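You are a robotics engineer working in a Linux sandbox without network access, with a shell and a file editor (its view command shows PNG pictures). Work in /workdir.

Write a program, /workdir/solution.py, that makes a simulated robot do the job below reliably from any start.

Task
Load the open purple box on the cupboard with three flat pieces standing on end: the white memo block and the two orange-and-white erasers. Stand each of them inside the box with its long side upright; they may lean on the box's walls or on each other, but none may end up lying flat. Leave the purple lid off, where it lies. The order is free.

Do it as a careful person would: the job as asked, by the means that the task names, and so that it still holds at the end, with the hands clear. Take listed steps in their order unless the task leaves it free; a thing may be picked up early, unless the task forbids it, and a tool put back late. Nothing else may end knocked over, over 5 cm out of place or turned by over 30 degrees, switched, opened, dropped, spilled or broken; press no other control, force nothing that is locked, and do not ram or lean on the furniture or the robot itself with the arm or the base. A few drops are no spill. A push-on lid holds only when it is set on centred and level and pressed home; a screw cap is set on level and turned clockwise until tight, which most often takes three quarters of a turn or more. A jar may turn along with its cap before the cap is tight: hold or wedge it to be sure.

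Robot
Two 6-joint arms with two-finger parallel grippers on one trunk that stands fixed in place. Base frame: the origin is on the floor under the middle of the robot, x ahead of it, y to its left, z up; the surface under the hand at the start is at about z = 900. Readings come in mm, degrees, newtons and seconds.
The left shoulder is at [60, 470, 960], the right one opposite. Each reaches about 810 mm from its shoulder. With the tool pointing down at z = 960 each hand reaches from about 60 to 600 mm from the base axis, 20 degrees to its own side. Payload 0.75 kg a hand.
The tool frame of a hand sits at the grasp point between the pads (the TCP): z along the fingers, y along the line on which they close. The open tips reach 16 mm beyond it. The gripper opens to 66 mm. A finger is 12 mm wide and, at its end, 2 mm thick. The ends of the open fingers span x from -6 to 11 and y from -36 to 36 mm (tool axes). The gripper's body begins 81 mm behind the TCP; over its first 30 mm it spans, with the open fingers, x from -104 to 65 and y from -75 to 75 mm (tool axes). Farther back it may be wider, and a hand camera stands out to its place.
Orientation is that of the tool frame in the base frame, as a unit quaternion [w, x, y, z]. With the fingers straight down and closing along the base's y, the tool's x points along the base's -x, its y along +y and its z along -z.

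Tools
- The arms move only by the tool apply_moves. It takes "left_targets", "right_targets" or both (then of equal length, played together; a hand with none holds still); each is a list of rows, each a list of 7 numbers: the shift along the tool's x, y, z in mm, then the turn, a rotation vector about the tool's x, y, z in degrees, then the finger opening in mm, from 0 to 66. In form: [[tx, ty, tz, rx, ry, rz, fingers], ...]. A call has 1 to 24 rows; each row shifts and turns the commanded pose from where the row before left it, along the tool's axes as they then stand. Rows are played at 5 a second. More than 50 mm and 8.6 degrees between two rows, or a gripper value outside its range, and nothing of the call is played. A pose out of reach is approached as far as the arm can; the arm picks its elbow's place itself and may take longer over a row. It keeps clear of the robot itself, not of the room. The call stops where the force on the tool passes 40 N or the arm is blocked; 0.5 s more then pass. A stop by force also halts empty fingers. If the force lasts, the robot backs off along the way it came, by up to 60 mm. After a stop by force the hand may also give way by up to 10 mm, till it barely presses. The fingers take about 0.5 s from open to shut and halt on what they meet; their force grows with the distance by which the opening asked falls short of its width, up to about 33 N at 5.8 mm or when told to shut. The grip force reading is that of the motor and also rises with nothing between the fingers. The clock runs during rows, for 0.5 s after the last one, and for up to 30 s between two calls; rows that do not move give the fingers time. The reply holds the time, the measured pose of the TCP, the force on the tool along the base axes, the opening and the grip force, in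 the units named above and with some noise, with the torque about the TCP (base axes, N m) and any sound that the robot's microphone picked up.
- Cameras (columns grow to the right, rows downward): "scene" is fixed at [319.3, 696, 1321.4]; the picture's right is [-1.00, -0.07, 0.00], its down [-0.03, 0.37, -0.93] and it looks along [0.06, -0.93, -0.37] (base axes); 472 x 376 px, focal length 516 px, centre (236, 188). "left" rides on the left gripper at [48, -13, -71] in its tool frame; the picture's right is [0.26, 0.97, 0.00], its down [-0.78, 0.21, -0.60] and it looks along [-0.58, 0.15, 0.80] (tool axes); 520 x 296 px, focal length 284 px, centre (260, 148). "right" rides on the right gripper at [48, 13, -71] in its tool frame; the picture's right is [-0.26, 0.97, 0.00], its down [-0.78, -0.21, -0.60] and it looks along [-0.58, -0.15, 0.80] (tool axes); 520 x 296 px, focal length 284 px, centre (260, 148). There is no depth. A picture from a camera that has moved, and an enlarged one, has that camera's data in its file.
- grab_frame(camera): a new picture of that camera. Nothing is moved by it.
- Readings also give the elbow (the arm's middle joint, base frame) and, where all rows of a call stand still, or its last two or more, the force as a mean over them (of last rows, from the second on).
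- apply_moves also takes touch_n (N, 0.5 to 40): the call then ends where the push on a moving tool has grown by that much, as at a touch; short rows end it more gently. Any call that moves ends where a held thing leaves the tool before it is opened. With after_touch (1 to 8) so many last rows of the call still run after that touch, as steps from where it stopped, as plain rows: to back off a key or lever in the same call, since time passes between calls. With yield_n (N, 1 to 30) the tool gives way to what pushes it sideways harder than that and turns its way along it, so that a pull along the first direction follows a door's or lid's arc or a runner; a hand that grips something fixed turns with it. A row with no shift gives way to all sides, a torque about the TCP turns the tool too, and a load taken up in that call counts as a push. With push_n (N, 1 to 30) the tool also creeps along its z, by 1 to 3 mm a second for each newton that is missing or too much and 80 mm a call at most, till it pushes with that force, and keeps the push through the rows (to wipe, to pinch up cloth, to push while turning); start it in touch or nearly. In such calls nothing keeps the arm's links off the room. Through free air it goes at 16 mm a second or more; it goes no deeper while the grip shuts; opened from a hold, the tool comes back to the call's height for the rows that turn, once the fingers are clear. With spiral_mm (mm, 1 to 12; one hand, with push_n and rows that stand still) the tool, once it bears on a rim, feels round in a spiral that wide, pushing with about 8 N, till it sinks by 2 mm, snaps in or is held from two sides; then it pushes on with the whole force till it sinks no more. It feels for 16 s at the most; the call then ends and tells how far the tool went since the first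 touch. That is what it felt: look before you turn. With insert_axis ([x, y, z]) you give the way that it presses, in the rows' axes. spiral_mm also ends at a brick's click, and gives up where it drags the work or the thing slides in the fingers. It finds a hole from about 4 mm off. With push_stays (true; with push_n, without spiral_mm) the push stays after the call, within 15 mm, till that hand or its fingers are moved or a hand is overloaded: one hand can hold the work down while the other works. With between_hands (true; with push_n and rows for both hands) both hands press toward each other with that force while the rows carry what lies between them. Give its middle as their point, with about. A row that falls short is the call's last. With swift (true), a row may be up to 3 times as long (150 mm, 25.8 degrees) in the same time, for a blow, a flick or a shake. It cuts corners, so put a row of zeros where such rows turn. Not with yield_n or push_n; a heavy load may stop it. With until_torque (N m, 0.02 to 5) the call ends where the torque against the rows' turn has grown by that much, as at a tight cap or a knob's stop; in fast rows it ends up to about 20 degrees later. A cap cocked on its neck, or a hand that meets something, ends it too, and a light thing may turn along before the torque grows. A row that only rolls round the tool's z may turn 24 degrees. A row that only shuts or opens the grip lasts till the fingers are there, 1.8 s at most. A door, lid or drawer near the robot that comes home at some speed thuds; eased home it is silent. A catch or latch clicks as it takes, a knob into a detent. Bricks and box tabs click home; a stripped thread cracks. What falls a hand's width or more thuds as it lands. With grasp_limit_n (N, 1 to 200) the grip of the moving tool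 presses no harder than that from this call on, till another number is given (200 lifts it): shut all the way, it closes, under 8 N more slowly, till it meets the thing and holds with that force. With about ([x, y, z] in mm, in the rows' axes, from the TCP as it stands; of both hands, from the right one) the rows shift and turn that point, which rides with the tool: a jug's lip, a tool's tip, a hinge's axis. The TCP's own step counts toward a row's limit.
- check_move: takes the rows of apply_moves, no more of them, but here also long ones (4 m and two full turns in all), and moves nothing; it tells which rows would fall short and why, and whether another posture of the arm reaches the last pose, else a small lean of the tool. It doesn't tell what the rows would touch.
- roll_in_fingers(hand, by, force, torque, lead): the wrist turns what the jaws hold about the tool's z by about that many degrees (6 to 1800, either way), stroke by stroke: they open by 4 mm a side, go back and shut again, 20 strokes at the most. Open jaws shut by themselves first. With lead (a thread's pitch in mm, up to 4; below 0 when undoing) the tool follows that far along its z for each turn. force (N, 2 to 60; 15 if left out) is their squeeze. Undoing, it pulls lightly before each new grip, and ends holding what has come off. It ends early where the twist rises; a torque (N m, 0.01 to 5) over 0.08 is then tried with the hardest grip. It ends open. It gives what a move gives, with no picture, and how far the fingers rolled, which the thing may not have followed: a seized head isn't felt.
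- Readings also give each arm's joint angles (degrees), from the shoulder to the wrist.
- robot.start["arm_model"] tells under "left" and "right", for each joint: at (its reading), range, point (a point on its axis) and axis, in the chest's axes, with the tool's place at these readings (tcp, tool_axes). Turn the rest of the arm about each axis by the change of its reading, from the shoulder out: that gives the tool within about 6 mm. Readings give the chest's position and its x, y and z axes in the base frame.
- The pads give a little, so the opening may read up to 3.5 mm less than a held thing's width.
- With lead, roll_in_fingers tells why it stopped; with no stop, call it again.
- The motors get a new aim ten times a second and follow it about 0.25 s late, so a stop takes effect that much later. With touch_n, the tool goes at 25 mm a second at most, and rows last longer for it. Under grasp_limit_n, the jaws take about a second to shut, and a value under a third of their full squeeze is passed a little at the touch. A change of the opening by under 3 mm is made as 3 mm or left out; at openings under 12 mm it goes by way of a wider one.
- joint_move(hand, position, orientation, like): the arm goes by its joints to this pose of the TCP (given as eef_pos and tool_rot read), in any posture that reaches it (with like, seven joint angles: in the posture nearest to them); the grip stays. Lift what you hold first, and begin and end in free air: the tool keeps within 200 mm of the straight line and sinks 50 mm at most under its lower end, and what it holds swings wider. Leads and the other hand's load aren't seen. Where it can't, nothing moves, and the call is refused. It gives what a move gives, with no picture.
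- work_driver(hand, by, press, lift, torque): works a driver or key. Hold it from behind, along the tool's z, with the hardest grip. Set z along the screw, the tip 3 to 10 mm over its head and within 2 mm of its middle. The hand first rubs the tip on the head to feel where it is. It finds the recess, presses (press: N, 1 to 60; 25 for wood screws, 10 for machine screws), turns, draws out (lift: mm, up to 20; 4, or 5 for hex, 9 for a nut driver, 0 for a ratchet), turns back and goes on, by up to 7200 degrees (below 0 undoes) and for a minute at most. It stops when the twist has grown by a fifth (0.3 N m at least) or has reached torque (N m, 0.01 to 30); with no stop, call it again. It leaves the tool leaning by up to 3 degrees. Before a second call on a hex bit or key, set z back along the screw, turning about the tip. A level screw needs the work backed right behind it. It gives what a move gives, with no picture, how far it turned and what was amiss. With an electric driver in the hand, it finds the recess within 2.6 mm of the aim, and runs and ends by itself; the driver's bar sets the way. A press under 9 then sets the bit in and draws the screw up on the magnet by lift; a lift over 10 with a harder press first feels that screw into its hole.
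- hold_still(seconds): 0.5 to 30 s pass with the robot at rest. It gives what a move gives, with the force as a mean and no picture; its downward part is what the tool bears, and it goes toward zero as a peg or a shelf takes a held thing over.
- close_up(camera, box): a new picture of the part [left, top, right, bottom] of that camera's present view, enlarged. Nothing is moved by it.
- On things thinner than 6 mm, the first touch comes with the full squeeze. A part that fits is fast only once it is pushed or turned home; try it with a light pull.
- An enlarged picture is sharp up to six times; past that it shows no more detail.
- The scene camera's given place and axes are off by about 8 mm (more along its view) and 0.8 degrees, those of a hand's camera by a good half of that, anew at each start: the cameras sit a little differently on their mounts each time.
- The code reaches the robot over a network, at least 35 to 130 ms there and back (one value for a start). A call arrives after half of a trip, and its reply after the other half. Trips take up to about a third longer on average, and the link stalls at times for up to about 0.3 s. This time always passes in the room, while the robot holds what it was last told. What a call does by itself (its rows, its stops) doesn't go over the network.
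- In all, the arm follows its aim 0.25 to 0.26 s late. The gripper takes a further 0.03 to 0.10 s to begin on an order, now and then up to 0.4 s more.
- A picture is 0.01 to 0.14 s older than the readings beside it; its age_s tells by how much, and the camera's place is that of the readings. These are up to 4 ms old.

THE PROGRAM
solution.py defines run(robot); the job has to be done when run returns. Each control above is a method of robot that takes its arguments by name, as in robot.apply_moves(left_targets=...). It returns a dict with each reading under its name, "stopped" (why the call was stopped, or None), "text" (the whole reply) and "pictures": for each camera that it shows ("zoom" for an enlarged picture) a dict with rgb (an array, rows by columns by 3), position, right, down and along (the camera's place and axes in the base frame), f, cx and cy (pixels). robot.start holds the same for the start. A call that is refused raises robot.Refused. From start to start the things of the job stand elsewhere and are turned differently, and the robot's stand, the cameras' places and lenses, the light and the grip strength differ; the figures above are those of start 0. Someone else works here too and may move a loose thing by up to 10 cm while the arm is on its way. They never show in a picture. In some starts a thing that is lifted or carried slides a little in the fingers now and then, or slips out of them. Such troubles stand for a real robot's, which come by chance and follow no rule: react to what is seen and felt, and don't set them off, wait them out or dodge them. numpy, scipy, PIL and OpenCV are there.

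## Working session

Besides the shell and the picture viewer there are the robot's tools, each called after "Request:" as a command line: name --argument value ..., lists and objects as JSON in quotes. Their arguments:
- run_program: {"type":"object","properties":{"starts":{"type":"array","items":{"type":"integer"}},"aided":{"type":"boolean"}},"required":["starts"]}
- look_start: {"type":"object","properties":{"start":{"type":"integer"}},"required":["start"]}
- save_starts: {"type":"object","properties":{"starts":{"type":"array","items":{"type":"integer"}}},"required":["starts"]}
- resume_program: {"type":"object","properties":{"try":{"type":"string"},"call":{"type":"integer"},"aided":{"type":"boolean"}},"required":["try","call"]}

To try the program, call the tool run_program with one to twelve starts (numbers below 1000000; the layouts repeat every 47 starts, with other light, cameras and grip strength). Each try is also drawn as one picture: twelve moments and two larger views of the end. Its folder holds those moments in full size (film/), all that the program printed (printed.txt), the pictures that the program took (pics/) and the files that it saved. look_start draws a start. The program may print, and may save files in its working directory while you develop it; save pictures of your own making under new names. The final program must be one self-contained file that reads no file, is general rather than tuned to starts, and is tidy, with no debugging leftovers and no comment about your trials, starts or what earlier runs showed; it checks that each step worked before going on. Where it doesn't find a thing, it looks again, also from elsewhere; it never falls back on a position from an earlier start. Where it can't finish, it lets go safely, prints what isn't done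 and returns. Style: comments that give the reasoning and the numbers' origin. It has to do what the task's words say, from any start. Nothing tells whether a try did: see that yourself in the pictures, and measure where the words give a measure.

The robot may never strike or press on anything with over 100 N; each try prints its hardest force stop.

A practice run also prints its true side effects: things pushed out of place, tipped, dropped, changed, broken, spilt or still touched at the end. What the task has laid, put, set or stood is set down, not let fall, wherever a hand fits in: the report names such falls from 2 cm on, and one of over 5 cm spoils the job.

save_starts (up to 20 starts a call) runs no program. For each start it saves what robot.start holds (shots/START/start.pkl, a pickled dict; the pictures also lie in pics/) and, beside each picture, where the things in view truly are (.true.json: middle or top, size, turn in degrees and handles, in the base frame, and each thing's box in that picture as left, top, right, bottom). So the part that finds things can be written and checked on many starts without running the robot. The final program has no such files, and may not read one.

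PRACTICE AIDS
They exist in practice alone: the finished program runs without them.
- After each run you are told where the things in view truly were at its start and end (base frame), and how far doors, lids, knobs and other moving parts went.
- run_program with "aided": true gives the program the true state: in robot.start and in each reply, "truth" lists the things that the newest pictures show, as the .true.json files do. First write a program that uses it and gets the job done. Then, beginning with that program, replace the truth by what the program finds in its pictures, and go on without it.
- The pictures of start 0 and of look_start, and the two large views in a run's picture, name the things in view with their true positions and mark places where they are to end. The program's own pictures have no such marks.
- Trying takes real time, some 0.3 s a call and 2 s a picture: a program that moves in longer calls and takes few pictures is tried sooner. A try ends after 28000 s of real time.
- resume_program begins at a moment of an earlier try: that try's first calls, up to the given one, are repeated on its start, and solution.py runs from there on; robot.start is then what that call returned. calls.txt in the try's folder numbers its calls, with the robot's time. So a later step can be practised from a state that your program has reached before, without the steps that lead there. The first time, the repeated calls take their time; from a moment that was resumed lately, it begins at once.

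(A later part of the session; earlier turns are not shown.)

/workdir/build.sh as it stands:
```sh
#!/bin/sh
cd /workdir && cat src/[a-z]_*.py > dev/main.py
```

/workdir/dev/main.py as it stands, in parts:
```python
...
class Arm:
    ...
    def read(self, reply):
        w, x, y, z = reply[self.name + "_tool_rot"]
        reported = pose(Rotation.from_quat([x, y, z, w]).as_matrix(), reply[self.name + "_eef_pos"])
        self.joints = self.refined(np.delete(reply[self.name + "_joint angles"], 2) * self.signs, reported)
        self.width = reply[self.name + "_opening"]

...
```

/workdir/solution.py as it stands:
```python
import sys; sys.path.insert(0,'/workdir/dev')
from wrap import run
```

```bash
cd /workdir && sed -n 1740,2174p dev/main.py
```

```text
            raise Trouble(f"the {kind.name} does not sit in the fingers as it was taken")

    def foot_at(self, tool):
        """The height of the held piece's lowest point with the hand at this pose."""
        return carry(tool @ self.load.hold, self.load.piece.kind.hull)[:, 2].min()

    def press(self, down, step):
        """Straight down over the pose down, by steps of so many mm, until the hand sinks no more.
        It is left pressing with about as many newtons, since the arm yields by 1 mm a newton."""
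        arm = self.load.arm
        for _ in range(4):
            before = arm.tool()[2, 3]
            arm.move(shifted(down, (0, 0, before - down[2, 3] - step)), 3, free=False)
            if before - arm.tool()[2, 3] < step / 4:
                break

    def lower(self, start, down):
        """From start until the piece rests, which should be at down.  Returns False, with the hand
        back at start, if something stops it short of that."""
        arm, way, ground = self.load.arm, difference(start, down), self.foot_at(down)
        # In stages, so that the hand presses but little on anything that is in its way.
        for height in np.linspace(way[2], 10, int(way[2] / 25) + 2)[1:]:
            halt = nudged(down, way * height / way[2])
            arm.move(halt, 6, free=False)
            if height > 10 and arm.tool()[2, 3] > halt[2, 3] + 10:
                break
        else:
            arm.settle(halt, 2, 8)
            # Dropped by even a few mm, a piece on end may bounce over, so it is let go pressed down.
            self.press(down, 6)
            if self.foot_at(arm.tool()) > ground + 3:       # the joints' friction can swallow so short a step
                self.press(down, 10)
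            # The hold is known to 5 mm in height; a piece that touches earlier must have slid.
            if self.foot_at(arm.tool()) > ground + 7:
                self.check_hold()
            if self.foot_at(arm.tool()) < ground + 8:
                return True
        arm.move(start, 8)
        return False

    def let_go(self, standing):
        arm, piece, hold, _ = self.load
        piece.pose, piece.standing, self.load = arm.tool() @ hold, standing, None
        if standing:
            piece.pose = self.on_foot(piece)
        arm.grip((release_for if standing else open_for)(piece.kind))

    def lay(self, plan, anyhow=False):
        """Lays the held piece flat on the cupboard, going the way of a Pick backwards.  With anyhow it
        is let go wherever it comes to rest, since it may hang lower in the fingers than is known."""
        arm, piece = self.load[:2]
        arm.failed.append(plan.grasp)
        way = self.hoist(plan)[::-1] + [plan.over, plan.grasp]
        self.travel(arm, way[0])
        self.check_hold()
        sag = max(0, TABLE - self.foot_at(plan.grasp))
        *way, over, down = (arm.within_reach(shifted(tool, (0, 0, sag)), 4) for tool in way[1:])
        for tool in way + [over]:
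            arm.move(tool)
        if not self.lower(over, down):
            if not anyhow:
                raise Trouble(f"something is under the {piece.kind.name}")
            self.press(down, 10)
        arm.failed.pop()
        self.let_go(standing=False)
        arm.move(over, 8)
        self.rise(arm)
        self.look_after(arm, piece, plan.look)

    def way_back(self):
        """The Pick by which the held piece was taken; if that has failed, one for bare wood near there."""
        arm, piece, _, pick = self.load
        kind, taken = piece.kind, pick.grasp @ inverse(grasp_frame(piece.kind, pick.end, pick.tilt))
        if not arm.doubt(pick.grasp):
            return pick
        for skew, distance, angle in itertools.product(range(0, 360, 45), range(40, 200, 40), range(0, 360, 45)):
            place = lying(kind, *(taken[:2, 3] + rot_z(angle)[:2, 0] * distance), bearing(taken[:, 0]) + skew)
            plan = self.chart.has_room(kind, place) and plan_pick(arm, kind, place, pick.end, pick.tilt, self.things())
            if plan and not arm.doubt(plan.grasp):
                return plan
        return pick

    def look_after(self, arm, piece, tool):
        """Sees where a piece has got to; if it is not there, it is forgotten and searched for."""
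        arm.grip(WIDE)
        self.travel(arm, arm.within_reach(tool))
        piece.pose = lying(piece.kind, *piece.pose[:2, 3], bearing(piece.pose[:, 0]))
        if not self.look(arm, piece):
            self.pieces.remove(piece)

    def draw(self, piece, plan):
        """Slides a piece along the cupboard with the fingertips."""
        arm, planned = plan.arm, piece.pose
        arm.failed.append(plan.start)
        self.bring(arm, plan.look)
        self.look_again(arm, piece)
        before = piece.pose
        look, over, start, finish, clear, place = (shifted(each, (before - planned)[:3, 3]) for each in plan[2:8])
        arm.grip(plan.opening)
        arm.move(over, 8)
        arm.settle(over, 2, 3)
        piece.pose, piece.spot = place, None
        arm.move(start, 4, free=False)
        arm.move(finish, 5, free=False)
        arm.move(arm.within_reach(clear, 8), 10)
        self.look_after(arm, piece, shifted(look, (place - before)[:3, 3]))
        if np.linalg.norm((piece.pose - before)[:2, 3]) < 8:
            raise Trouble(f"the {piece.kind.name} does not slide")

    def see_box_afresh(self, arm):
        if not self.peer(arm, 0):
            self.find_box(arm)

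    def slide_box(self, plan):
        """Slides the box along the cupboard, pinched by one wall so that it neither tips nor turns."""
        arm, before = plan.arm, self.box.pose
        self.see_box_afresh(arm)
        off = difference(self.box.pose, before)
        if np.linalg.norm(off[:2]) > 10 or abs(wrapped(off[5], 90)) > 5:
            raise Trouble("the box is not quite where it was")
        arm.failed.append(plan.start)
        start = shifted(plan.start, off[:3])
        self.travel(arm, shifted(start, (0, 0, 50)))
        arm.grip(ASTRIDE)
        arm.settle(shifted(start, (0, 0, 27)), 2, 4)
        arm.move(start, 4, free=False)
        if not arm.settle(start, 2, 2):
            raise Trouble("the fingers do not get astride the box's wall")
        pinched = arm.tool()
        try:
            arm.grip(0, grasp_limit_n=GRIP / 2)
            arm.move(shifted(pinched, plan.shift), 2, free=False)
        finally:
            shift = (arm.tool() - pinched)[:3, 3] * (1, 1, 0)
            for thing in [self.box] + self.standing():
                thing.pose, thing.spot = shifted(thing.pose, shift), None
            self.slid = self.slid + shift
            arm.grip(ASTRIDE)
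        arm.move(arm.within_reach(shifted(arm.tool(), (0, 0, 50)), 8), 8)
        arm.grip(WIDE)
        assumed = self.box.pose
        self.see_box_afresh(arm)
        self.slid = self.slid + (self.box.pose - assumed)[:3, 3] * (1, 1, 0)
        if np.linalg.norm((self.box.pose - before)[:2, 3]) < np.linalg.norm(plan.shift) / 2:
            raise Trouble("the box does not slide")

    def vantage(self, arm, ready):
        """A pose near ready from which the camera sees the box past the fingers and their load."""
        picture, axes = self.view(arm), rot_z(bearing(ready[:, 2]))

        def worth(tool):
            shown = picture.shows(carry(inverse(tool @ arm.mount) @ self.box.pose, BOX.hull))
            return min(shown, .6) - np.linalg.norm((tool - ready)[:3, 3]) / 700

        shifts = itertools.product((0, -30, -60), (0, -45, 45, -90, 90), (0, 40))
        tools = (arm.within_reach(shifted(ready, axes @ shift)) for shift in shifts)
        return max((tool for tool in tools if tool is not None), key=worth)

    def sees_box(self, arm):
        """Close to it the hand may hide the box's outline; its colour still tells that it is there."""
        if self.look(arm, self.box, shown=.2):
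            return True
        picture = self.view(arm, self.box)
        return not picture.lacks("purple", carry(inverse(picture.camera) @ self.box.pose, BOX.hull))

    def aim_into_box(self):
        """Brings the held piece over the box, until neither has shifted since the way in was planned."""
        arm, piece, _, pick = self.load
        kind = piece.kind

        def updated(plan, before):
            """The plan for the same place in the box as it is now seen, or None if that won't do."""
            shift = (self.box.pose - before)[:3, 3]
            if np.linalg.norm(shift) > 10 or abs(wrapped(bearing(self.box.pose[:, 0]) - bearing(before[:, 0]), 90)) > 4:
                return None
            stand = plan.stand._replace(place=shifted(plan.stand.place, shift))
            return plan_put(arm, kind, self.load.hold, stand, self.things(), margin=0)

        for _ in range(5):
            places = stands(kind, pick.end, self.box, self.standing())
            plan, ideal = (best_put(arm, kind, hold, places, self.things())
                           for hold in (self.load.hold, inverse(grasp_frame(kind, pick.end, pick.tilt))))
            # At full reach, a piece that has sagged may only go where it is in the next one's way.
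            if plan is None or (ideal and len(self.standing()) < 2 and plan.cost > ideal.cost + 1.5 * DETOUR):
                break
            self.travel(arm, self.vantage(arm, plan.ready))
            before, measured = self.box.pose, self.check_hold()
            if not self.look(arm, self.box, shown=.2):
                self.find_box(arm)
            plan = updated(plan, before)
            if plan is None:
                continue
            self.travel(arm, plan.ready)
            arm.move(plan.entry)
            before, measured = self.box.pose, self.check_hold() or measured
            fresh = measured and self.sees_box(arm) and updated(plan, before)
            if fresh:
                return fresh
            arm.failed.append(plan.down)
            arm.move(plan.ready)
            if not measured:
                break
        raise Trouble(f"there is no way into the box with the {kind.name} as it is held")

    def put(self):
        """Stands the held piece in the box."""
        arm, piece = self.load[:2]
        for _ in range(3):
            plan = self.aim_into_box()
            arm.failed.append(plan.down)
            arm.move(plan.entry, 8)
            arm.settle(plan.entry, 3, 6)
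            if self.lower(plan.entry, plan.down):
                break
            arm.move(plan.ready)
        else:
            raise Trouble(f"the {piece.kind.name} does not go down into the box")
        arm.failed.pop()
        self.let_go(standing=True)
        early = (0, 0, max(0, arm.tool()[2, 3] - plan.down[2, 3]))
        arm.move(arm.within_reach(shifted(plan.off, early), 4), 4)
        arm.move(plan.entry, 10)
        arm.move(plan.ready, 20)
        arm.grip(WIDE)
        self.look(arm, self.box, shown=.25)
        if not self.seen_standing(arm, piece):
            self.inspect([piece])

    def box_floor(self):
        return self.box.pose[2, 3] - BOX.size[2] / 2 + BOX_FLOOR

    def on_foot(self, piece):
        """Where a piece that is let go nearly upright comes to stand on the box's floor."""
        up = piece.pose[:3, 0] * np.sign(piece.pose[2, 0])
        foot = piece.pose[:3, 3] - up * piece.kind.size[0] / 2
        height = self.box_floor() + piece.kind.size[0] / 2
        return pose(turn(np.cross(up, (0, 0, 1)) / DEG) @ piece.pose[:3, :3], (*foot[:2], height))

    def seen_standing(self, arm, piece):
        """Whether the picture shows the piece upright in the box, near where it was left."""
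        kind, whole = piece.kind, self.view(arm, piece)
        guess = inverse(whole.camera) @ piece.pose
        if whole.shows(carry(guess, kind.hull)) < .25:
            return False
        close = self.view(arm, piece, whole, whole.project(carry(guess, cuboid(kind.size + 16))))
        for lean, slack in ((1.5, 2), (1.5, 5), (1.5, 10), (8, 7)):       # it may also have tipped against something
            spread = level_spread(whole, 5, 2, lean, 8)
            rough = fit_thing(whole, kind, guess, spread, slack)
            fit = rough and fit_thing(close, kind, rough.seen, spread, 2)
            if convincing(fit, .6, .25):
                place = close.camera @ fit.seen
                if is_upright(place) and np.linalg.norm((place - piece.pose)[:3, 3]) < 15:
                    if fit.shown > .5:
                        piece.pose = shifted(place, (0, 0, self.box_floor() - carry(place, kind.hull)[:, 2].min()))
                    return True
        return False

    def seen_fallen(self, arm, piece):
        """Whether the picture shows the piece flat on the box's floor."""
        whole, middle = self.view(arm, piece), self.box.pose[:2, 3]
        for guess in search(whole, piece.kind, middle - 30, middle + 30):
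            guess = shifted(guess, (0, 0, BOX_FLOOR))
            fit = fit_thing(whole, piece.kind, inverse(whole.camera) @ guess, level_spread(whole, 10, 1, 1, 10), 6)
            if lies_in(self.box, guess) and convincing(fit, .75, .6):
                piece.pose, piece.standing = whole.camera @ fit.seen, False
                return True
        return False

    def peer(self, arm, aside):
        """Looks into the box from as steeply above as the arm can reach; returns whether it is seen."""
        tools = (self.aimed(arm, self.box.pose[:3, 3], aside, tilt, 180) for tilt in range(35, 75, 5))
        tool = next((tool for tool in tools if tool is not None), None)
        if tool is not None:
            self.bring(arm, tool)
        return tool is not None and self.look(arm, self.box, shown=.25)

    def inspect(self, pieces):
        """Looks into the box from several sides until each of pieces has been seen in it.
        One that isn't is looked for elsewhere; returns those that are nowhere to be seen."""
        unseen = list(pieces)
        for arm, aside in itertools.product(self.working(), (0, 40, -40, 20, -20)):
            if unseen and self.peer(arm, aside):
                unseen = [piece for piece in unseen
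                          if not (self.seen_standing(arm, piece) or self.seen_fallen(arm, piece))]
        if unseen:
            self.pieces = [piece for piece in self.pieces if piece not in unseen]
            self.sweep(self.working(), LYING, [OVERLOOKS])
            # What is not found lying anywhere is most likely hidden behind another piece.
            for piece in list(unseen):
                if self.missing(piece.kind):
                    self.pieces.append(piece)
                else:
                    unseen.remove(piece)
        return unseen

    def rise(self, arm):
        """Straight up, as far as the arm can, till the hand is clear of everything low."""
        here = arm.tool()
        high = arm.within_reach(shifted(here, (0, 0, TABLE + 160 - here[2, 3])), 12)
        if high is not None and here[2, 3] < TABLE + 150:
            arm.move(high, 15)

    def recover(self):
        """After a trouble: what is still held is laid down, and the hands go up."""
        if self.load:
            arm, piece = self.load[:2]
            arm.rest()
            if self.is_held():
                self.rise(arm)
                self.lay(self.way_back(), anyhow=True)
            else:
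                self.pieces.remove(piece)
                self.load = None
                if arm.tool()[2, 3] < TABLE + 40:       # it may be pinched askew
                    arm.grip(max(open_for(piece.kind), min(WIDE, arm.width + 8)))
        for arm in self.arms:
            self.rise(arm)
            if arm.opening < WIDE:
                arm.grip(WIDE)

    def carry_out(self, piece, plan):
        if isinstance(plan, Pick):
            self.pick(piece, plan)
            self.put()
        elif isinstance(plan, Relay):
            self.pick(piece, plan.pick)
            self.lay(plan.lay)
        elif isinstance(plan, Draw):
            self.draw(piece, plan)
        else:
            self.slide_box(plan)

    def make_way(self, waiting):
        """Fetches a piece from where the filled box would keep the hand from it; if need be, the box
        is slid aside for that, and back afterwards.  Returns whether there was anything to do."""
        arms, aside = self.working(), np.linalg.norm(self.slid) > 10
        home = self.box.moved(-self.slid) if aside else self.box
        for piece in waiting:
            kind, place = piece.kind, piece.pose
            if any_picks(arms, kind, place, []) and not any_picks(arms, kind, place, [filled(home)]):
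                self.make_chart()
                self.chart.clear_under(piece)
                options = Options(arms, piece, home, self.things(piece))
                plan = options.relay(self.chart) or options.draw(self.chart)
                # The box is slid from its own place only, so that it goes back over wood that was seen bare.
                if not plan and not aside:
                    plan = options.slide(self.chart)
                if plan:
                    self.carry_out(piece, plan)
                    return True
        if aside:
            plan = plan_slide(arms, self.box, -self.slid, self.things())
            if plan is None:
                raise Trouble("the box can't be slid back")
            self.slide_box(plan)
        return aside

    def advance(self, waiting):
        """Takes one piece a step further: into the box if an arm can do that with one grasp."""
        stale = True
        # The erasers go first, to the far side, where the memo block before them fences them in.
        for name in sorted({piece.kind.name for piece in waiting}, key=[ERASER.name, MEMO.name].index):
            options = [Options(self.working(), piece, self.box, self.things(piece))
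                       for piece in waiting if piece.kind.name == name]
            directs = [each.direct(each.piece.pose) for each in options]
            plans = [(pick and each.wary(pick, self.chart), each.piece, 0) for each, pick in zip(options, directs)]
            if not any(plan and plan.cost < 2 * DETOUR for plan, _, _ in plans):
                if stale:
                    self.make_chart()
                    stale = False
                for each in options:
                    self.chart.clear_under(each.piece)
                    detour = each.relay(self.chart) or each.draw(self.chart)
                    plans.append((detour, each.piece, DETOUR))
            plan, piece, _ = min(plans, key=lambda entry: entry[0].cost + entry[2] if entry[0] else np.inf)
            if plan:
                return self.carry_out(piece, plan)
        self.pieces = self.standing()       # perhaps they are not quite as they were seen
        raise Trouble(f"neither arm can get at the {waiting[0].kind.name}")

    def step(self):
        """Does the next thing that is needed.  At the end returns what there is to report."""
        if self.chart is None:
            self.get_bearings()
        complete = self.sweep(self.working(), LYING) or self.sweep(self.working(), UPENDED)
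        waiting = [piece for piece in self.pieces if not piece.standing]
        for piece in waiting:
            # Only upright fingers get down between the walls, and with those the arms don't reach so far.
            if lies_in(self.box, piece.pose):
                return f"One {piece.kind.name} has fallen in the box, where the fingers can't get at it."
        if self.make_way(waiting):
            return None
        if waiting:
            return self.advance(waiting)
        if not complete:
            raise Trouble("a piece is nowhere to be seen")
        unseen = self.inspect(self.pieces)
        if len(self.standing()) < 3:
            return None
        return "All three pieces were stood in the box." + "".join(
            f" The last look did not show one {piece.kind.name}." for piece in unseen)

    def do(self):
        report, troubles, upset = None, [], False
        for _ in range(60):
            stood = len(self.standing())
            try:
                if upset:
                    self.recover()
                    upset = False
                # Give up once the same thing has gone wrong six times, or too much has.
                if report or len(troubles) > 20 or any(troubles.count(each) > 5 for each in troubles):
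                    for arm in self.arms:
                        self.park(arm)
                    break
                report = self.step()
                if len(self.standing()) > stood:
                    troubles.clear()
            except (Trouble, self.robot.Refused) as trouble:
                print(f"Trouble: {trouble}.")
                troubles.append(str(trouble))
                upset = True
        left = [MEMO.name, ERASER.name, ERASER.name]
        for piece in self.standing():
            left.remove(piece.kind.name)
        if report:
            print(report)
        if left:
            print(f"Not done: not standing in the box: {', '.join(left)}.")
        if np.linalg.norm(self.slid) > 20:
            print("Not done: the box has not been slid back to its place.")


def run(robot):
    Job(robot).do()
```

```bash
cd /workdir && ./build.sh && cp dev/main.py solution.py && cp solution.py final_073.py && python3 -m pyflakes solution.py 2>&1 | head; python3 -c "import ast;ast.parse(open('solution.py').read());print('ok')"; grep -nE "open\(|truth|pickle|/workdir|import os|import sys" solution.py; md5sum solution.py
```

```text
python3.13: No module named pyflakes
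ok
2b4b70a94fd9baf1a276b207a7443010  solution.py
```

Request:
run_program --starts '[1267,1268,1269,1270,1271,1272,1273,1274,1275,1276,1277,1278]'

```text
start 1267: the program ran to its end; ended at 449 s after 407 calls; force stops 0; side effects: none; picture: runs/073_start1267/film.png
truly, at the start (base frame, mm): memo block middle [535.0, 143.0, 907.0], turned 157.0 degrees; eraser middle [313.0, 202.0, 906.0], turned -139.0 degrees; eraser middle [473.0, -172.0, 906.0], turned -129.0 degrees; slot box middle [569.0, 0.0, 929.0], turned 117.0 degrees; slotted lid middle [580.0, -140.0, 904.0], turned 0.0 degrees; notebook middle [580.0, 430.0, 906.0], turned 90.0 degrees
truly, at the end (base frame, mm): memo block middle [572.0, -26.0, 945.0], turned 18.0 degrees; slot box top [570.0, -2.0, 904.0], turned 118.0 degrees; eraser middle [569.0, -44.0, 935.0], turned 116.0 degrees; eraser middle [606.0, 6.0, 935.0], turned -64.0 degrees; book middle [543.0, 576.0, 1017.0], turned -90.0 degrees; notebook middle [580.0, 430.0, 906.0], turned 90.0 degrees
All three pieces were stood in the box. The last look did not show one eraser.

start 1268: the program ran to its end; ended at 907 s after 732 calls; force stops 2, the hardest at 40 N; side effects: none; picture: runs/073_start1268/film.png
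truly, at the start (base frame, mm): memo block middle [727.0, -211.0, 907.0], turned -56.0 degrees; eraser middle [549.0, -57.0, 906.0], turned 94.0 degrees; eraser middle [400.0, -71.0, 906.0], turned 50.0 degrees; slotted lid middle [488.0, -332.0, 904.0], turned -45.0 degrees; slot box middle [581.0, -201.0, 929.0], turned -125.0 degrees
truly, at the end (base frame, mm): memo block middle [588.0, -178.0, 945.0], turned 145.0 degrees; eraser middle [606.0, -227.0, 935.0], turned 34.0 degrees; eraser middle [608.0, -174.0, 935.0], turned -146.0 degrees; slotted lid middle [488.0, -332.0, 904.0], turned -45.0 degrees; slot box middle [581.0, -200.0, 929.0], turned -125.0 degrees
Trouble: the memo block is not quite where it was.
Trouble: the right arm stopped in row 3 (right hand): the held thing left the tool; the commanded pose is now the measured one.
All three pieces were stood in the box. The last look did not show one eraser.

start 1269: the program ran to its end; ended at 706 s after 591 calls; force stops 0; side effects: none; picture: runs/073_start1269/film.png
truly, at the start (base frame, mm): memo block middle [479.0, 24.0, 907.0], turned 42.0 degrees; eraser middle [353.0, 144.0, 906.0], turned 24.0 degrees; eraser middle [429.0, -72.0, 906.0], turned 106.0 degrees; slot box middle [540.0, -116.0, 929.0], turned 82.0 degrees; slotted lid middle [580.0, -240.0, 904.0], turned 0.0 degrees; notebook middle [580.0, 330.0, 906.0], turned 90.0 degrees
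truly, at the end (base frame, mm): memo block middle [548.0, -131.0, 945.0], turned -148.0 degrees; slot box top [540.0, -116.0, 904.0], turned 82.0 degrees; eraser middle [577.0, -138.0, 935.0], turned 160.0 degrees; eraser middle [529.0, -77.0, 935.0], turned -19.0 degrees; glue stick middle [380.0, 550.0, 948.0], turned 0.0 degrees; book middle [543.0, 476.0, 1017.0], turned -90.0 degrees; book middle [543.0, 513.0, 1017.0], turned -90.0 degrees; book middle [543.0, 550.0, 1017.0], turned -90.0 degrees; notebook middle [580.0, 330.0, 906.0], turned 90.0 degrees; slotted lid middle [580.0, -240.0, 904.0], turned 0.0 degrees
truly, parts that move: right cupboard door slides from 0 (shut) to 335 (open) mm: 0 at the start, 0 to 0 on the way, 0 at the end
Trouble: the left arm stopped in row 5 (left hand): the held thing left the tool; the commanded pose is now the measured one.
Trouble: the left arm stopped in row 6 (left hand): the held thing left the tool; the commanded pose is now the measured one.
Trouble: the right arm stopped in row 7 (right hand): the held thing left the tool; the commanded pose is now the measured one.
Trouble: the memo block is no longer where it was.
All three pieces were stood in the box.

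start 1270: the program ran to its end; ended at 576 s after 471 calls; force stops 0; side effects: none; picture: runs/073_start1270/film.png
truly, at the start (base frame, mm): memo block middle [627.0, 185.0, 907.0], turned 126.0 degrees; eraser middle [310.0, 53.0, 906.0], turned 89.0 degrees; eraser middle [455.0, -31.0, 906.0], turned 36.0 degrees; slotted lid middle [580.0, -190.0, 904.0], turned 0.0 degrees; notebook middle [580.0, 380.0, 906.0], turned 90.0 degrees; slot box middle [621.0, -45.0, 929.0], turned -141.0 degrees; book middle [543.0, 526.0, 1017.0], turned -90.0 degrees; glue stick middle [380.0, 600.0, 948.0], turned 0.0 degrees
truly, at the end (base frame, mm): memo block middle [621.0, -42.0, 945.0], turned 133.0 degrees; slot box top [620.0, -43.0, 904.0], turned -142.0 degrees; eraser middle [622.0, -21.0, 935.0], turned -105.0 degrees; eraser middle [633.0, -6.0, 935.0], turned -105.0 degrees; glue stick middle [380.0, 600.0, 948.0], turned 0.0 degrees; book middle [543.0, 526.0, 1017.0], turned -90.0 degrees; book middle [543.0, 563.0, 1017.0], turned -90.0 degrees; book middle [543.0, 600.0, 1017.0], turned -90.0 degrees; notebook middle [580.0, 380.0, 906.0], turned 90.0 degrees
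truly, parts that move: right cupboard door slides from 0 (shut) to 335 (open) mm: 0 at the start, 0 to 0 on the way, 0 at the end
All three pieces were stood in the box. The last look did not show one eraser.

start 1271: the simulator could not run this start; take another

start 1272: the program ran to its end; ended at 589 s after 491 calls; force stops 0; side effects: none; picture: runs/073_start1272/film.png
truly, at the start (base frame, mm): memo block middle [572.0, 106.0, 907.0], turned -72.0 degrees; eraser middle [481.0, 172.0, 906.0], turned 134.0 degrees; eraser middle [347.0, -57.0, 906.0], turned 134.0 degrees; glue stick middle [380.0, 600.0, 948.0], turned 0.0 degrees; book middle [543.0, 600.0, 1017.0], turned -90.0 degrees; book middle [543.0, 563.0, 1017.0], turned -90.0 degrees; slot box middle [576.0, -11.0, 929.0], turned 169.0 degrees; book middle [543.0, 526.0, 1017.0], turned -90.0 degrees; slotted lid middle [580.0, -190.0, 904.0], turned 0.0 degrees
truly, at the end (base frame, mm): memo block middle [579.0, -21.0, 945.0], turned 19.0 degrees; slot box top [576.0, -11.0, 904.0], turned 169.0 degrees; eraser middle [588.0, -40.0, 935.0], turned -41.0 degrees; eraser middle [574.0, 24.0, 935.0], turned 139.0 degrees; glue stick middle [380.0, 600.0, 948.0], turned 0.0 degrees; book middle [543.0, 526.0, 1017.0], turned -90.0 degrees; book middle [543.0, 563.0, 1017.0], turned -90.0 degrees; book middle [543.0, 600.0, 1017.0], turned -90.0 degrees; notebook middle [580.0, 380.0, 906.0], turned 90.0 degrees
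truly, parts that move: right cupboard door slides from 0 (shut) to 335 (open) mm: 0 at the start, 0 to 0 on the way, 0 at the end
Trouble: the right arm stopped in row 3 (right hand): the held thing left the tool; the commanded pose is now the measured one.
Trouble: the eraser does not sit in the fingers as it was taken.
All three pieces were stood in the box.

start 1273: the program ran to its end; ended at 398 s after 360 calls; force stops 0; side effects: none; picture: runs/073_start1273/film.png
truly, at the start (base frame, mm): memo block middle [701.0, 161.0, 907.0], turned 58.0 degrees; eraser middle [433.0, 63.0, 906.0], turned 173.0 degrees; eraser middle [445.0, -32.0, 906.0], turned 88.0 degrees; notebook middle [630.0, 330.0, 906.0], turned 90.0 degrees; glue stick middle [430.0, 550.0, 948.0], turned 0.0 degrees; slot box middle [639.0, 8.0, 929.0], turned 46.0 degrees; book middle [593.0, 476.0, 1017.0], turned -90.0 degrees; slotted lid middle [630.0, -240.0, 904.0], turned 0.0 degrees; book middle [593.0, 513.0, 1017.0], turned -90.0 degrees
truly, at the end (base frame, mm): memo block middle [630.0, 16.0, 945.0], turned -134.0 degrees; eraser middle [631.0, -12.0, 935.0], turned 145.0 degrees; eraser middle [660.0, 15.0, 935.0], turned 145.0 degrees; book middle [593.0, 476.0, 1017.0], turned -90.0 degrees; book middle [593.0, 513.0, 1017.0], turned -90.0 degrees; book middle [593.0, 550.0, 1017.0], turned -90.0 degrees; notebook middle [630.0, 330.0, 906.0], turned 90.0 degrees
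Trouble: the eraser is no longer where it was.
All three pieces were stood in the box.

start 1274: the program ran to its end; ended at 586 s after 517 calls; force stops 0; side effects: none; picture: runs/073_start1274/film.png
truly, at the start (base frame, mm): memo block middle [625.0, 151.0, 907.0], turned -153.0 degrees; slot box top [407.0, -21.0, 904.0], turned -58.0 degrees; eraser middle [357.0, 126.0, 906.0], turned 9.0 degrees; eraser middle [349.0, -179.0, 906.0], turned -93.0 degrees; slot box middle [407.0, -21.0, 929.0], turned -58.0 degrees; slotted lid middle [580.0, -190.0, 904.0], turned 0.0 degrees; notebook middle [580.0, 380.0, 906.0], turned 90.0 degrees; book middle [543.0, 526.0, 1017.0], turned -90.0 degrees
truly, at the end (base frame, mm): memo block middle [419.0, -39.0, 945.0], turned 31.0 degrees; slot box top [407.0, -21.0, 904.0], turned -58.0 degrees; eraser middle [440.0, -43.0, 935.0], turned 160.0 degrees; eraser middle [427.0, 11.0, 935.0], turned -20.0 degrees; glue stick middle [380.0, 600.0, 948.0], turned 0.0 degrees; book middle [543.0, 526.0, 1017.0], turned -90.0 degrees; book middle [543.0, 563.0, 1017.0], turned -90.0 degrees; book middle [543.0, 600.0, 1017.0], turned -90.0 degrees; notebook middle [580.0, 380.0, 906.0], turned 90.0 degrees; slotted lid middle [580.0, -190.0, 904.0], turned 0.0 degrees
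Trouble: the eraser is no longer where it was.
All three pieces were stood in the box. The last look did not show one eraser.

start 1275: the program ran to its end; ended at 455 s after 385 calls; force stops 0; side effects: none; picture: runs/073_start1275/film.png
truly, at the start (base frame, mm): memo block middle [613.0, 254.0, 907.0], turned 153.0 degrees; eraser middle [461.0, 275.0, 906.0], turned -37.0 degrees; eraser middle [338.0, -12.0, 906.0], turned 99.0 degrees; slot box middle [499.0, 42.0, 929.0], turned 9.0 degrees; notebook middle [580.0, 430.0, 906.0], turned 90.0 degrees
truly, at the end (base frame, mm): memo block middle [516.0, 45.0, 945.0], turned -81.0 degrees; slot box top [499.0, 42.0, 904.0], turned 9.0 degrees; eraser middle [536.0, 28.0, 935.0], turned 143.0 degrees; eraser middle [487.0, 2.0, 935.0], turned -38.0 degrees; notebook middle [580.0, 430.0, 906.0], turned 90.0 degrees
truly, parts that move: right cupboard door slides from 0 (shut) to 335 (open) mm: 0 at the start, 0 to 0 on the way, 0 at the end
All three pieces were stood in the box.

start 1276: the program ran to its end; ended at 464 s after 409 calls; force stops 0; side effects: none; picture: runs/073_start1276/film.png
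truly, at the start (base frame, mm): memo block middle [433.0, 196.0, 907.0], turned 160.0 degrees; eraser middle [329.0, 132.0, 906.0], turned 19.0 degrees; eraser middle [362.0, 8.0, 906.0], turned -106.0 degrees; slot box middle [544.0, 50.0, 929.0], turned -63.0 degrees; slotted lid middle [580.0, -140.0, 904.0], turned 0.0 degrees; notebook middle [580.0, 430.0, 906.0], turned 90.0 degrees
truly, at the end (base frame, mm): memo block middle [553.0, 31.0, 945.0], turned -153.0 degrees; slot box top [544.0, 50.0, 904.0], turned -62.0 degrees; eraser middle [578.0, 25.0, 935.0], turned 117.0 degrees; eraser middle [545.0, 8.0, 935.0], turned 117.0 degrees; book middle [543.0, 576.0, 1017.0], turned -90.0 degrees
truly, parts that move: right cupboard door slides from 0 (shut) to 335 (open) mm: 0 at the start, 0 to 0 on the way, 0 at the end
All three pieces were stood in the box.

start 1277: the program ran to its end; ended at 414 s after 367 calls; force stops 0; side effects: none; picture: runs/073_start1277/film.png
truly, at the start (base frame, mm): memo block middle [602.0, 280.0, 907.0], turned -180.0 degrees; eraser middle [402.0, 119.0, 906.0], turned -102.0 degrees; eraser middle [345.0, 78.0, 906.0], turned -53.0 degrees; notebook middle [580.0, 480.0, 906.0], turned 90.0 degrees; book middle [543.0, 626.0, 1017.0], turned -90.0 degrees; book middle [543.0, 663.0, 1017.0], turned -90.0 degrees; slotted lid middle [580.0, -90.0, 904.0], turned 0.0 degrees; glue stick middle [380.0, 700.0, 948.0], turned 0.0 degrees; book middle [543.0, 700.0, 1017.0], turned -90.0 degrees; slot box middle [640.0, 99.0, 929.0], turned 53.0 degrees
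truly, at the end (base frame, mm): memo block middle [645.0, 93.0, 945.0], turned 53.0 degrees; slot box top [640.0, 99.0, 904.0], turned 53.0 degrees; eraser middle [664.0, 70.0, 935.0], turned 128.0 degrees; eraser middle [652.0, 79.0, 935.0], turned 128.0 degrees; book middle [543.0, 626.0, 1017.0], turned -90.0 degrees; glue stick middle [380.0, 700.0, 948.0], turned 0.0 degrees; notebook middle [580.0, 480.0, 906.0], turned 90.0 degrees; book middle [543.0, 663.0, 1017.0], turned -90.0 degrees; book middle [543.0, 700.0, 1017.0], turned -90.0 degrees
All three pieces were stood in the box. The last look did not show one eraser.

start 1278: the program ran to its end; ended at 492 s after 441 calls; force stops 0; side effects: none; picture: runs/073_start1278/film.png
truly, at the start (base frame, mm): memo block middle [561.0, 195.0, 907.0], turned -107.0 degrees; eraser middle [409.0, 162.0, 906.0], turned -124.0 degrees; eraser middle [511.0, -184.0, 906.0], turned -17.0 degrees; glue stick middle [430.0, 650.0, 948.0], turned 0.0 degrees; book middle [593.0, 650.0, 1017.0], turned -90.0 degrees; book middle [593.0, 613.0, 1017.0], turned -90.0 degrees; book middle [593.0, 576.0, 1017.0], turned -90.0 degrees; slot box middle [560.0, 88.0, 929.0], turned -93.0 degrees; slotted lid middle [630.0, -140.0, 904.0], turned 0.0 degrees
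truly, at the end (base frame, mm): memo block middle [598.0, 85.0, 945.0], turned 87.0 degrees; slot box top [559.0, 88.0, 904.0], turned -93.0 degrees; eraser middle [541.0, 51.0, 935.0], turned 129.0 degrees; eraser middle [549.0, 68.0, 935.0], turned -51.0 degrees; glue stick middle [430.0, 650.0, 948.0], turned 0.0 degrees; book middle [593.0, 576.0, 1017.0], turned -90.0 degrees; book middle [593.0, 613.0, 1017.0], turned -90.0 degrees; notebook middle [630.0, 430.0, 906.0], turned 90.0 degrees; book middle [593.0, 650.0, 1017.0], turned -90.0 degrees
Trouble: the left arm stopped in row 5 (left hand): the held thing left the tool; the commanded pose is now the measured one.
Trouble: the left arm stopped in row 9 (left hand): the held thing left the tool; the commanded pose is now the measured one.
All three pieces were stood in the box.
```

View /workdir/runs/073_start1269/film.png

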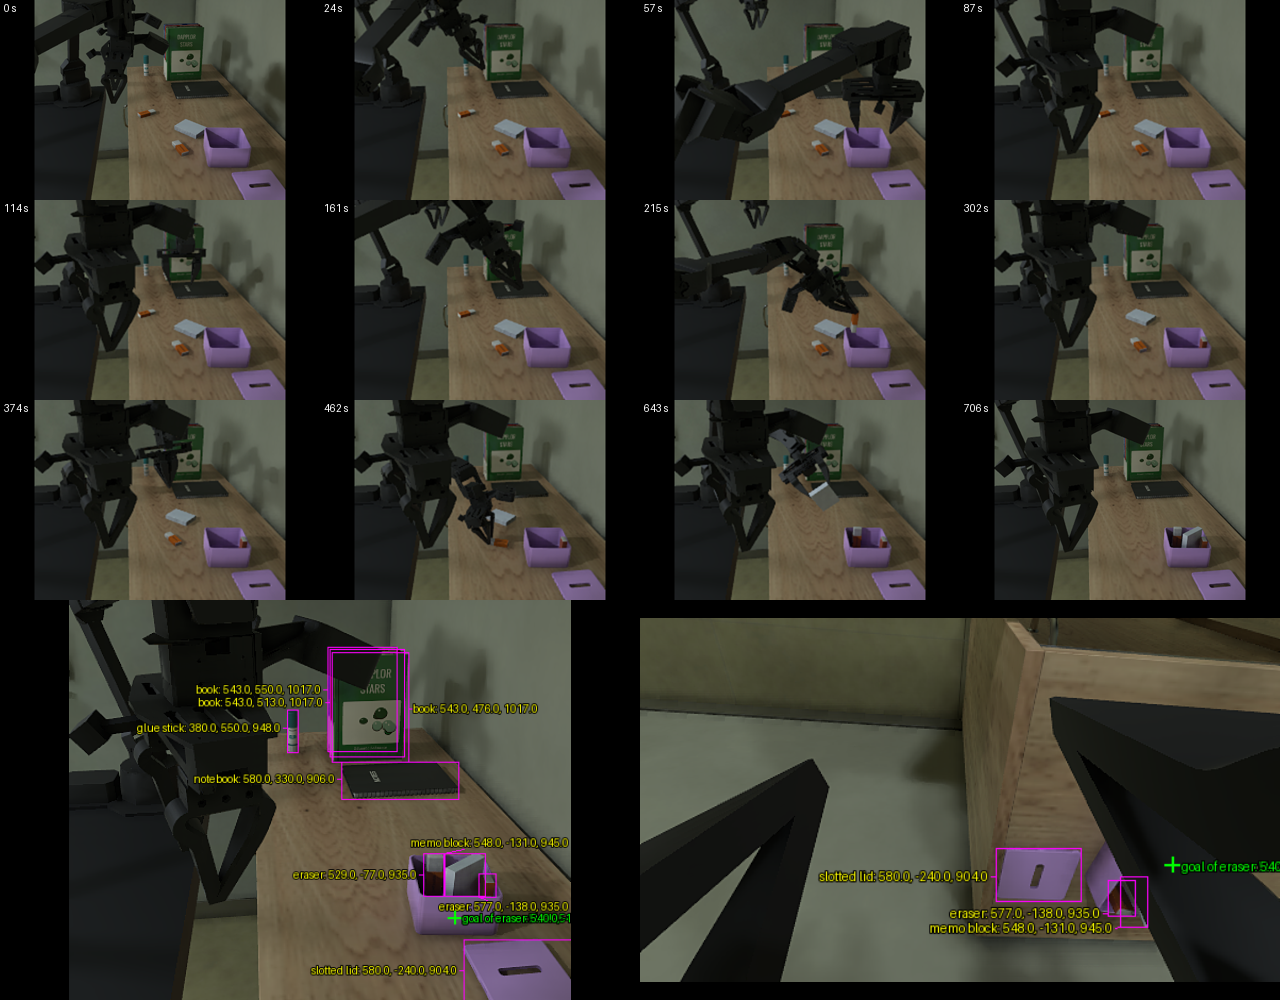

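Request:
run_program --starts '[1279,1280,1281,1282,1283,1284,1285,1286,1287,1288,1289,1290]'

```text
start 1279: the program ran to its end; ended at 358 s after 331 calls; force stops 0; side effects: none; picture: runs/074_start1279/film.png
truly, at the start (base frame, mm): memo block middle [628.0, 239.0, 907.0], turned 43.0 degrees; eraser middle [392.0, 10.0, 906.0], turned -116.0 degrees; eraser middle [455.0, -172.0, 906.0], turned -20.0 degrees; glue stick middle [380.0, 650.0, 948.0], turned 0.0 degrees; book middle [543.0, 650.0, 1017.0], turned -90.0 degrees; book middle [543.0, 613.0, 1017.0], turned -90.0 degrees; book middle [543.0, 576.0, 1017.0], turned -90.0 degrees; slot box middle [509.0, 33.0, 929.0], turned 19.0 degrees; slotted lid middle [580.0, -140.0, 904.0], turned 0.0 degrees; notebook middle [580.0, 430.0, 906.0], turned 90.0 degrees
truly, at the end (base frame, mm): memo block middle [512.0, -1.0, 945.0], turned -176.0 degrees; slot box top [509.0, 32.0, 904.0], turned 19.0 degrees; eraser middle [545.0, 35.0, 935.0], turned -57.0 degrees; eraser middle [493.0, 59.0, 935.0], turned 123.0 degrees; glue stick middle [380.0, 650.0, 948.0], turned 0.0 degrees; book middle [543.0, 576.0, 1017.0], turned -90.0 degrees; book middle [543.0, 613.0, 1017.0], turned -90.0 degrees; notebook middle [580.0, 430.0, 906.0], turned 90.0 degrees; book middle [543.0, 650.0, 1017.0], turned -90.0 degrees
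All three pieces were stood in the box.

start 1280: the simulator could not run this start; take another

start 1281: the program ran to its end; ended at 417 s after 368 calls; force stops 0; side effects: none; picture: runs/074_start1281/film.png
truly, at the start (base frame, mm): memo block middle [633.0, 289.0, 907.0], turned 102.0 degrees; eraser middle [327.0, 211.0, 906.0], turned 91.0 degrees; eraser middle [394.0, 46.0, 906.0], turned -164.0 degrees; slot box middle [633.0, 139.0, 929.0], turned 173.0 degrees; notebook middle [580.0, 580.0, 906.0], turned 90.0 degrees; slotted lid middle [580.0, 10.0, 904.0], turned 0.0 degrees; book middle [543.0, 726.0, 1017.0], turned -90.0 degrees
truly, at the end (base frame, mm): memo block middle [652.0, 138.0, 945.0], turned -97.0 degrees; slot box top [634.0, 138.0, 904.0], turned 173.0 degrees; eraser middle [667.0, 115.0, 935.0], turned 174.0 degrees; eraser middle [670.0, 151.0, 935.0], turned -6.0 degrees
Trouble: the eraser is no longer where it was.
All three pieces were stood in the box.

start 1282: the program ran to its end; ended at 485 s after 424 calls; force stops 0; side effects: none; picture: runs/074_start1282/film.png
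truly, at the start (base frame, mm): memo block middle [619.0, 121.0, 907.0], turned 3.0 degrees; eraser middle [526.0, 188.0, 906.0], turned -8.0 degrees; eraser middle [341.0, -67.0, 906.0], turned -126.0 degrees; slot box middle [557.0, -22.0, 929.0], turned 48.0 degrees; slotted lid middle [580.0, -190.0, 904.0], turned 0.0 degrees; notebook middle [580.0, 380.0, 906.0], turned 90.0 degrees; book middle [543.0, 526.0, 1017.0], turned -90.0 degrees; glue stick middle [380.0, 600.0, 948.0], turned 0.0 degrees
truly, at the end (base frame, mm): memo block middle [573.0, -40.0, 945.0], turned -137.0 degrees; eraser middle [576.0, -58.0, 935.0], turned 153.0 degrees; eraser middle [569.0, 16.0, 935.0], turned -27.0 degrees; glue stick middle [380.0, 600.0, 948.0], turned 0.0 degrees; book middle [543.0, 526.0, 1017.0], turned -90.0 degrees; book middle [543.0, 563.0, 1017.0], turned -90.0 degrees; book middle [543.0, 600.0, 1017.0], turned -90.0 degrees; notebook middle [580.0, 380.0, 906.0], turned 90.0 degrees; slotted lid middle [580.0, -190.0, 904.0], turned 0.0 degrees
All three pieces were stood in the box. The last look did not show one eraser.

start 1283: the program ran to its end; ended at 366 s after 324 calls; force stops 0; side effects: none; picture: runs/074_start1283/film.png
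truly, at the start (base frame, mm): memo block middle [612.0, 125.0, 907.0], turned 106.0 degrees; eraser middle [368.0, 93.0, 906.0], turned -168.0 degrees; eraser middle [355.0, -146.0, 906.0], turned -4.0 degrees; notebook middle [580.0, 280.0, 906.0], turned 90.0 degrees; slotted lid middle [580.0, -290.0, 904.0], turned 0.0 degrees; slot box middle [617.0, -24.0, 929.0], turned -56.0 degrees; glue stick middle [380.0, 500.0, 948.0], turned 0.0 degrees; book middle [543.0, 426.0, 1017.0], turned -90.0 degrees; book middle [543.0, 463.0, 1017.0], turned -90.0 degrees
truly, at the end (base frame, mm): memo block middle [628.0, -33.0, 945.0], turned -136.0 degrees; slot box top [617.0, -24.0, 904.0], turned -56.0 degrees; eraser middle [608.0, -7.0, 935.0], turned 68.0 degrees; eraser middle [616.0, 8.0, 935.0], turned -112.0 degrees; glue stick middle [380.0, 500.0, 948.0], turned 0.0 degrees; book middle [543.0, 426.0, 1017.0], turned -90.0 degrees; book middle [543.0, 463.0, 1017.0], turned -90.0 degrees; book middle [543.0, 500.0, 1017.0], turned -90.0 degrees; notebook middle [580.0, 280.0, 906.0], turned 90.0 degrees; slotted lid middle [580.0, -290.0, 904.0], turned 0.0 degrees
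truly, parts that move: right cupboard door slides from 0 (shut) to 335 (open) mm: 0 at the start, 0 to 0 on the way, 0 at the end
All three pieces were stood in the box.

start 1284: the program ran to its end; ended at 535 s after 467 calls; force stops 0; side effects: none; picture: runs/074_start1284/film.png
truly, at the start (base frame, mm): memo block middle [533.0, 240.0, 907.0], turned 148.0 degrees; eraser middle [536.0, 143.0, 906.0], turned 27.0 degrees; eraser middle [388.0, -55.0, 906.0], turned 112.0 degrees; slot box middle [590.0, 28.0, 929.0], turned -107.0 degrees; slotted lid middle [580.0, -190.0, 904.0], turned 0.0 degrees; notebook middle [580.0, 380.0, 906.0], turned 90.0 degrees; book middle [543.0, 526.0, 1017.0], turned -90.0 degrees
truly, at the end (base frame, mm): memo block middle [595.0, 26.0, 945.0], turned -107.0 degrees; slot box top [591.0, 27.0, 904.0], turned -107.0 degrees; eraser middle [633.0, 35.0, 935.0], turned -171.0 degrees; eraser middle [613.0, 34.0, 935.0], turned 9.0 degrees; glue stick middle [380.0, 600.0, 948.0], turned 0.0 degrees; book middle [543.0, 526.0, 1017.0], turned -90.0 degrees; book middle [543.0, 563.0, 1017.0], turned -90.0 degrees; book middle [543.0, 600.0, 1017.0], turned -90.0 degrees; notebook middle [580.0, 380.0, 906.0], turned 90.0 degrees; slotted lid middle [580.0, -190.0, 904.0], turned 0.0 degrees
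Trouble: the left arm stopped in row 4 (left hand): the held thing left the tool; the commanded pose is now the measured one.
Trouble: the left arm stopped in row 7 (left hand): the held thing left the tool; the commanded pose is now the measured one.
All three pieces were stood in the box. The last look did not show one eraser.

start 1285: the program ran to its end; ended at 454 s after 396 calls; force stops 0; side effects: none; picture: runs/074_start1285/film.png
truly, at the start (base frame, mm): memo block middle [474.0, 80.0, 907.0], turned -68.0 degrees; eraser middle [376.0, -69.0, 906.0], turned -45.0 degrees; eraser middle [553.0, -156.0, 906.0], turned -167.0 degrees; glue stick middle [380.0, 500.0, 948.0], turned 0.0 degrees; book middle [543.0, 500.0, 1017.0], turned -90.0 degrees; book middle [543.0, 463.0, 1017.0], turned -90.0 degrees; book middle [543.0, 426.0, 1017.0], turned -90.0 degrees; slotted lid middle [580.0, -290.0, 904.0], turned 0.0 degrees; slot box middle [661.0, -133.0, 929.0], turned -167.0 degrees; alcohol spray bottle trigger middle [558.0, 951.0, 800.0], turned to -0.0 degrees (shut 0.0, open 20.0)
truly, at the end (base frame, mm): memo block middle [660.0, -133.0, 945.0], turned 103.0 degrees; slot box top [662.0, -133.0, 904.0], turned -167.0 degrees; eraser middle [679.0, -151.0, 935.0], turned 158.0 degrees; eraser middle [695.0, -134.0, 935.0], turned -22.0 degrees; glue stick middle [380.0, 500.0, 948.0], turned 0.0 degrees; book middle [543.0, 426.0, 1017.0], turned -90.0 degrees; book middle [543.0, 463.0, 1017.0], turned -90.0 degrees; book middle [543.0, 500.0, 1017.0], turned -90.0 degrees; notebook middle [580.0, 280.0, 906.0], turned 90.0 degrees; slotted lid middle [580.0, -290.0, 904.0], turned 0.0 degrees
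truly, parts that move: alcohol spray bottle trigger turns from 0 (shut) to 20 (open) degrees: -0 at the start, -0 to -0 on the way, -0 at the end; right cupboard door slides from 0 (shut) to 335 (open) mm: 0 at the start, 0 to 0 on the way, 0 at the end
Trouble: the eraser is no longer where it was.
All three pieces were stood in the box. The last look did not show one eraser.

start 1286: the program ran to its end; ended at 516 s after 417 calls; force stops 3, the hardest at 40 N; side effects: none; picture: runs/074_start1286/film.png
truly, at the start (base frame, mm): memo block middle [407.0, 183.0, 907.0], turned -78.0 degrees; eraser middle [506.0, 168.0, 906.0], turned 45.0 degrees; eraser middle [398.0, -224.0, 906.0], turned 94.0 degrees; slotted lid middle [580.0, -190.0, 904.0], turned 0.0 degrees; slot box middle [617.0, -23.0, 929.0], turned 148.0 degrees; notebook middle [580.0, 380.0, 906.0], turned 90.0 degrees; book middle [543.0, 526.0, 1017.0], turned -90.0 degrees
truly, at the end (base frame, mm): memo block middle [641.0, -38.0, 945.0], turned 43.0 degrees; slot box top [617.0, -23.0, 904.0], turned 147.0 degrees; eraser middle [620.0, -4.0, 935.0], turned 23.0 degrees; eraser middle [624.0, 15.0, 935.0], turned -157.0 degrees; glue stick middle [380.0, 600.0, 948.0], turned 0.0 degrees; book middle [543.0, 526.0, 1017.0], turned -90.0 degrees; book middle [543.0, 563.0, 1017.0], turned -90.0 degrees; book middle [543.0, 600.0, 1017.0], turned -90.0 degrees; notebook middle [580.0, 380.0, 906.0], turned 90.0 degrees; slotted lid middle [580.0, -190.0, 904.0], turned 0.0 degrees
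Trouble: the eraser is no longer where it was.
All three pieces were stood in the box.

start 1287: the program ran to its end; ended at 557 s after 526 calls; force stops 0; side effects: none; picture: runs/074_start1287/film.png
truly, at the start (base frame, mm): memo block middle [402.0, 85.0, 907.0], turned -93.0 degrees; slot box top [681.0, -62.0, 904.0], turned 61.0 degrees; eraser middle [513.0, 149.0, 906.0], turned -23.0 degrees; eraser middle [385.0, -143.0, 906.0], turned -149.0 degrees; slotted lid middle [580.0, -240.0, 904.0], turned 0.0 degrees; notebook middle [580.0, 330.0, 906.0], turned 90.0 degrees; slot box middle [681.0, -62.0, 929.0], turned 61.0 degrees
truly, at the end (base frame, mm): memo block middle [677.0, -67.0, 945.0], turned 136.0 degrees; slot box top [681.0, -62.0, 904.0], turned 61.0 degrees; eraser middle [685.0, -32.0, 935.0], turned 9.0 degrees; eraser middle [708.0, -65.0, 935.0], turned 9.0 degrees; glue stick middle [380.0, 550.0, 948.0], turned 0.0 degrees; book middle [543.0, 476.0, 1017.0], turned -90.0 degrees; book middle [543.0, 513.0, 1017.0], turned -90.0 degrees; book middle [543.0, 550.0, 1017.0], turned -90.0 degrees; notebook middle [580.0, 330.0, 906.0], turned 90.0 degrees; slotted lid middle [580.0, -240.0, 904.0], turned 0.0 degrees
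All three pieces were stood in the box. The last look did not show one eraser.

start 1288: the program ran to its end; ended at 497 s after 431 calls; force stops 0; side effects: none; picture: runs/074_start1288/film.png
truly, at the start (base frame, mm): memo block middle [646.0, 206.0, 907.0], turned -45.0 degrees; eraser middle [339.0, 197.0, 906.0], turned -63.0 degrees; eraser middle [341.0, 58.0, 906.0], turned 118.0 degrees; notebook middle [580.0, 480.0, 906.0], turned 90.0 degrees; slot box middle [491.0, 78.0, 929.0], turned -1.0 degrees; book middle [543.0, 626.0, 1017.0], turned -90.0 degrees; book middle [543.0, 663.0, 1017.0], turned -90.0 degrees; slotted lid middle [580.0, -90.0, 904.0], turned 0.0 degrees; book middle [543.0, 700.0, 1017.0], turned -90.0 degrees
truly, at the end (base frame, mm): memo block middle [491.0, 54.0, 945.0], turned -1.0 degrees; slot box top [491.0, 78.0, 904.0], turned -1.0 degrees; eraser middle [480.0, 40.0, 935.0], turned 109.0 degrees; eraser middle [527.0, 95.0, 935.0], turned -71.0 degrees; notebook middle [580.0, 480.0, 906.0], turned 90.0 degrees; slot box middle [491.0, 78.0, 929.0], turned -1.0 degrees
truly, parts that move: right cupboard door slides from 0 (shut) to 335 (open) mm: 0 at the start, 0 to 0 on the way, 0 at the end
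Trouble: the eraser is no longer where it was.
All three pieces were stood in the box.

start 1289: the program ran to its end; ended at 557 s after 478 calls; force stops 0; side effects: none; picture: runs/074_start1289/film.png
truly, at the start (base frame, mm): memo block middle [592.0, 258.0, 907.0], turned 93.0 degrees; eraser middle [379.0, 265.0, 906.0], turned -7.0 degrees; eraser middle [526.0, 55.0, 906.0], turned 134.0 degrees; slot box middle [396.0, 120.0, 929.0], turned 12.0 degrees; book middle [543.0, 626.0, 1017.0], turned -90.0 degrees; notebook middle [580.0, 480.0, 906.0], turned 90.0 degrees; slotted lid middle [580.0, -90.0, 904.0], turned 0.0 degrees
truly, at the end (base frame, mm): memo block middle [418.0, 124.0, 945.0], turned -79.0 degrees; slot box top [397.0, 119.0, 904.0], turned 12.0 degrees; eraser middle [434.0, 116.0, 935.0], turned 157.0 degrees; eraser middle [387.0, 78.0, 935.0], turned -23.0 degrees; slot box middle [397.0, 119.0, 929.0], turned 12.0 degrees; notebook middle [580.0, 480.0, 906.0], turned 90.0 degrees
Trouble: the eraser is no longer where it was.
All three pieces were stood in the box.

start 1290: the program ran to its end; ended at 418 s after 388 calls; force stops 0; side effects: none; picture: runs/074_start1290/film.png
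truly, at the start (base frame, mm): memo block middle [631.0, 312.0, 907.0], turned 101.0 degrees; eraser middle [384.0, 309.0, 906.0], turned 27.0 degrees; eraser middle [380.0, -35.0, 906.0], turned 71.0 degrees; slotted lid middle [580.0, -90.0, 904.0], turned 0.0 degrees; slot box middle [590.0, 42.0, 929.0], turned -25.0 degrees
truly, at the end (base frame, mm): memo block middle [591.0, 41.0, 945.0], turned -115.0 degrees; slot box top [590.0, 42.0, 904.0], turned -25.0 degrees; eraser middle [615.0, 10.0, 935.0], turned 125.0 degrees; eraser middle [600.0, 23.0, 935.0], turned -55.0 degrees; notebook middle [580.0, 480.0, 906.0], turned 90.0 degrees
All three pieces were stood in the box. The last look did not show one eraser.
```

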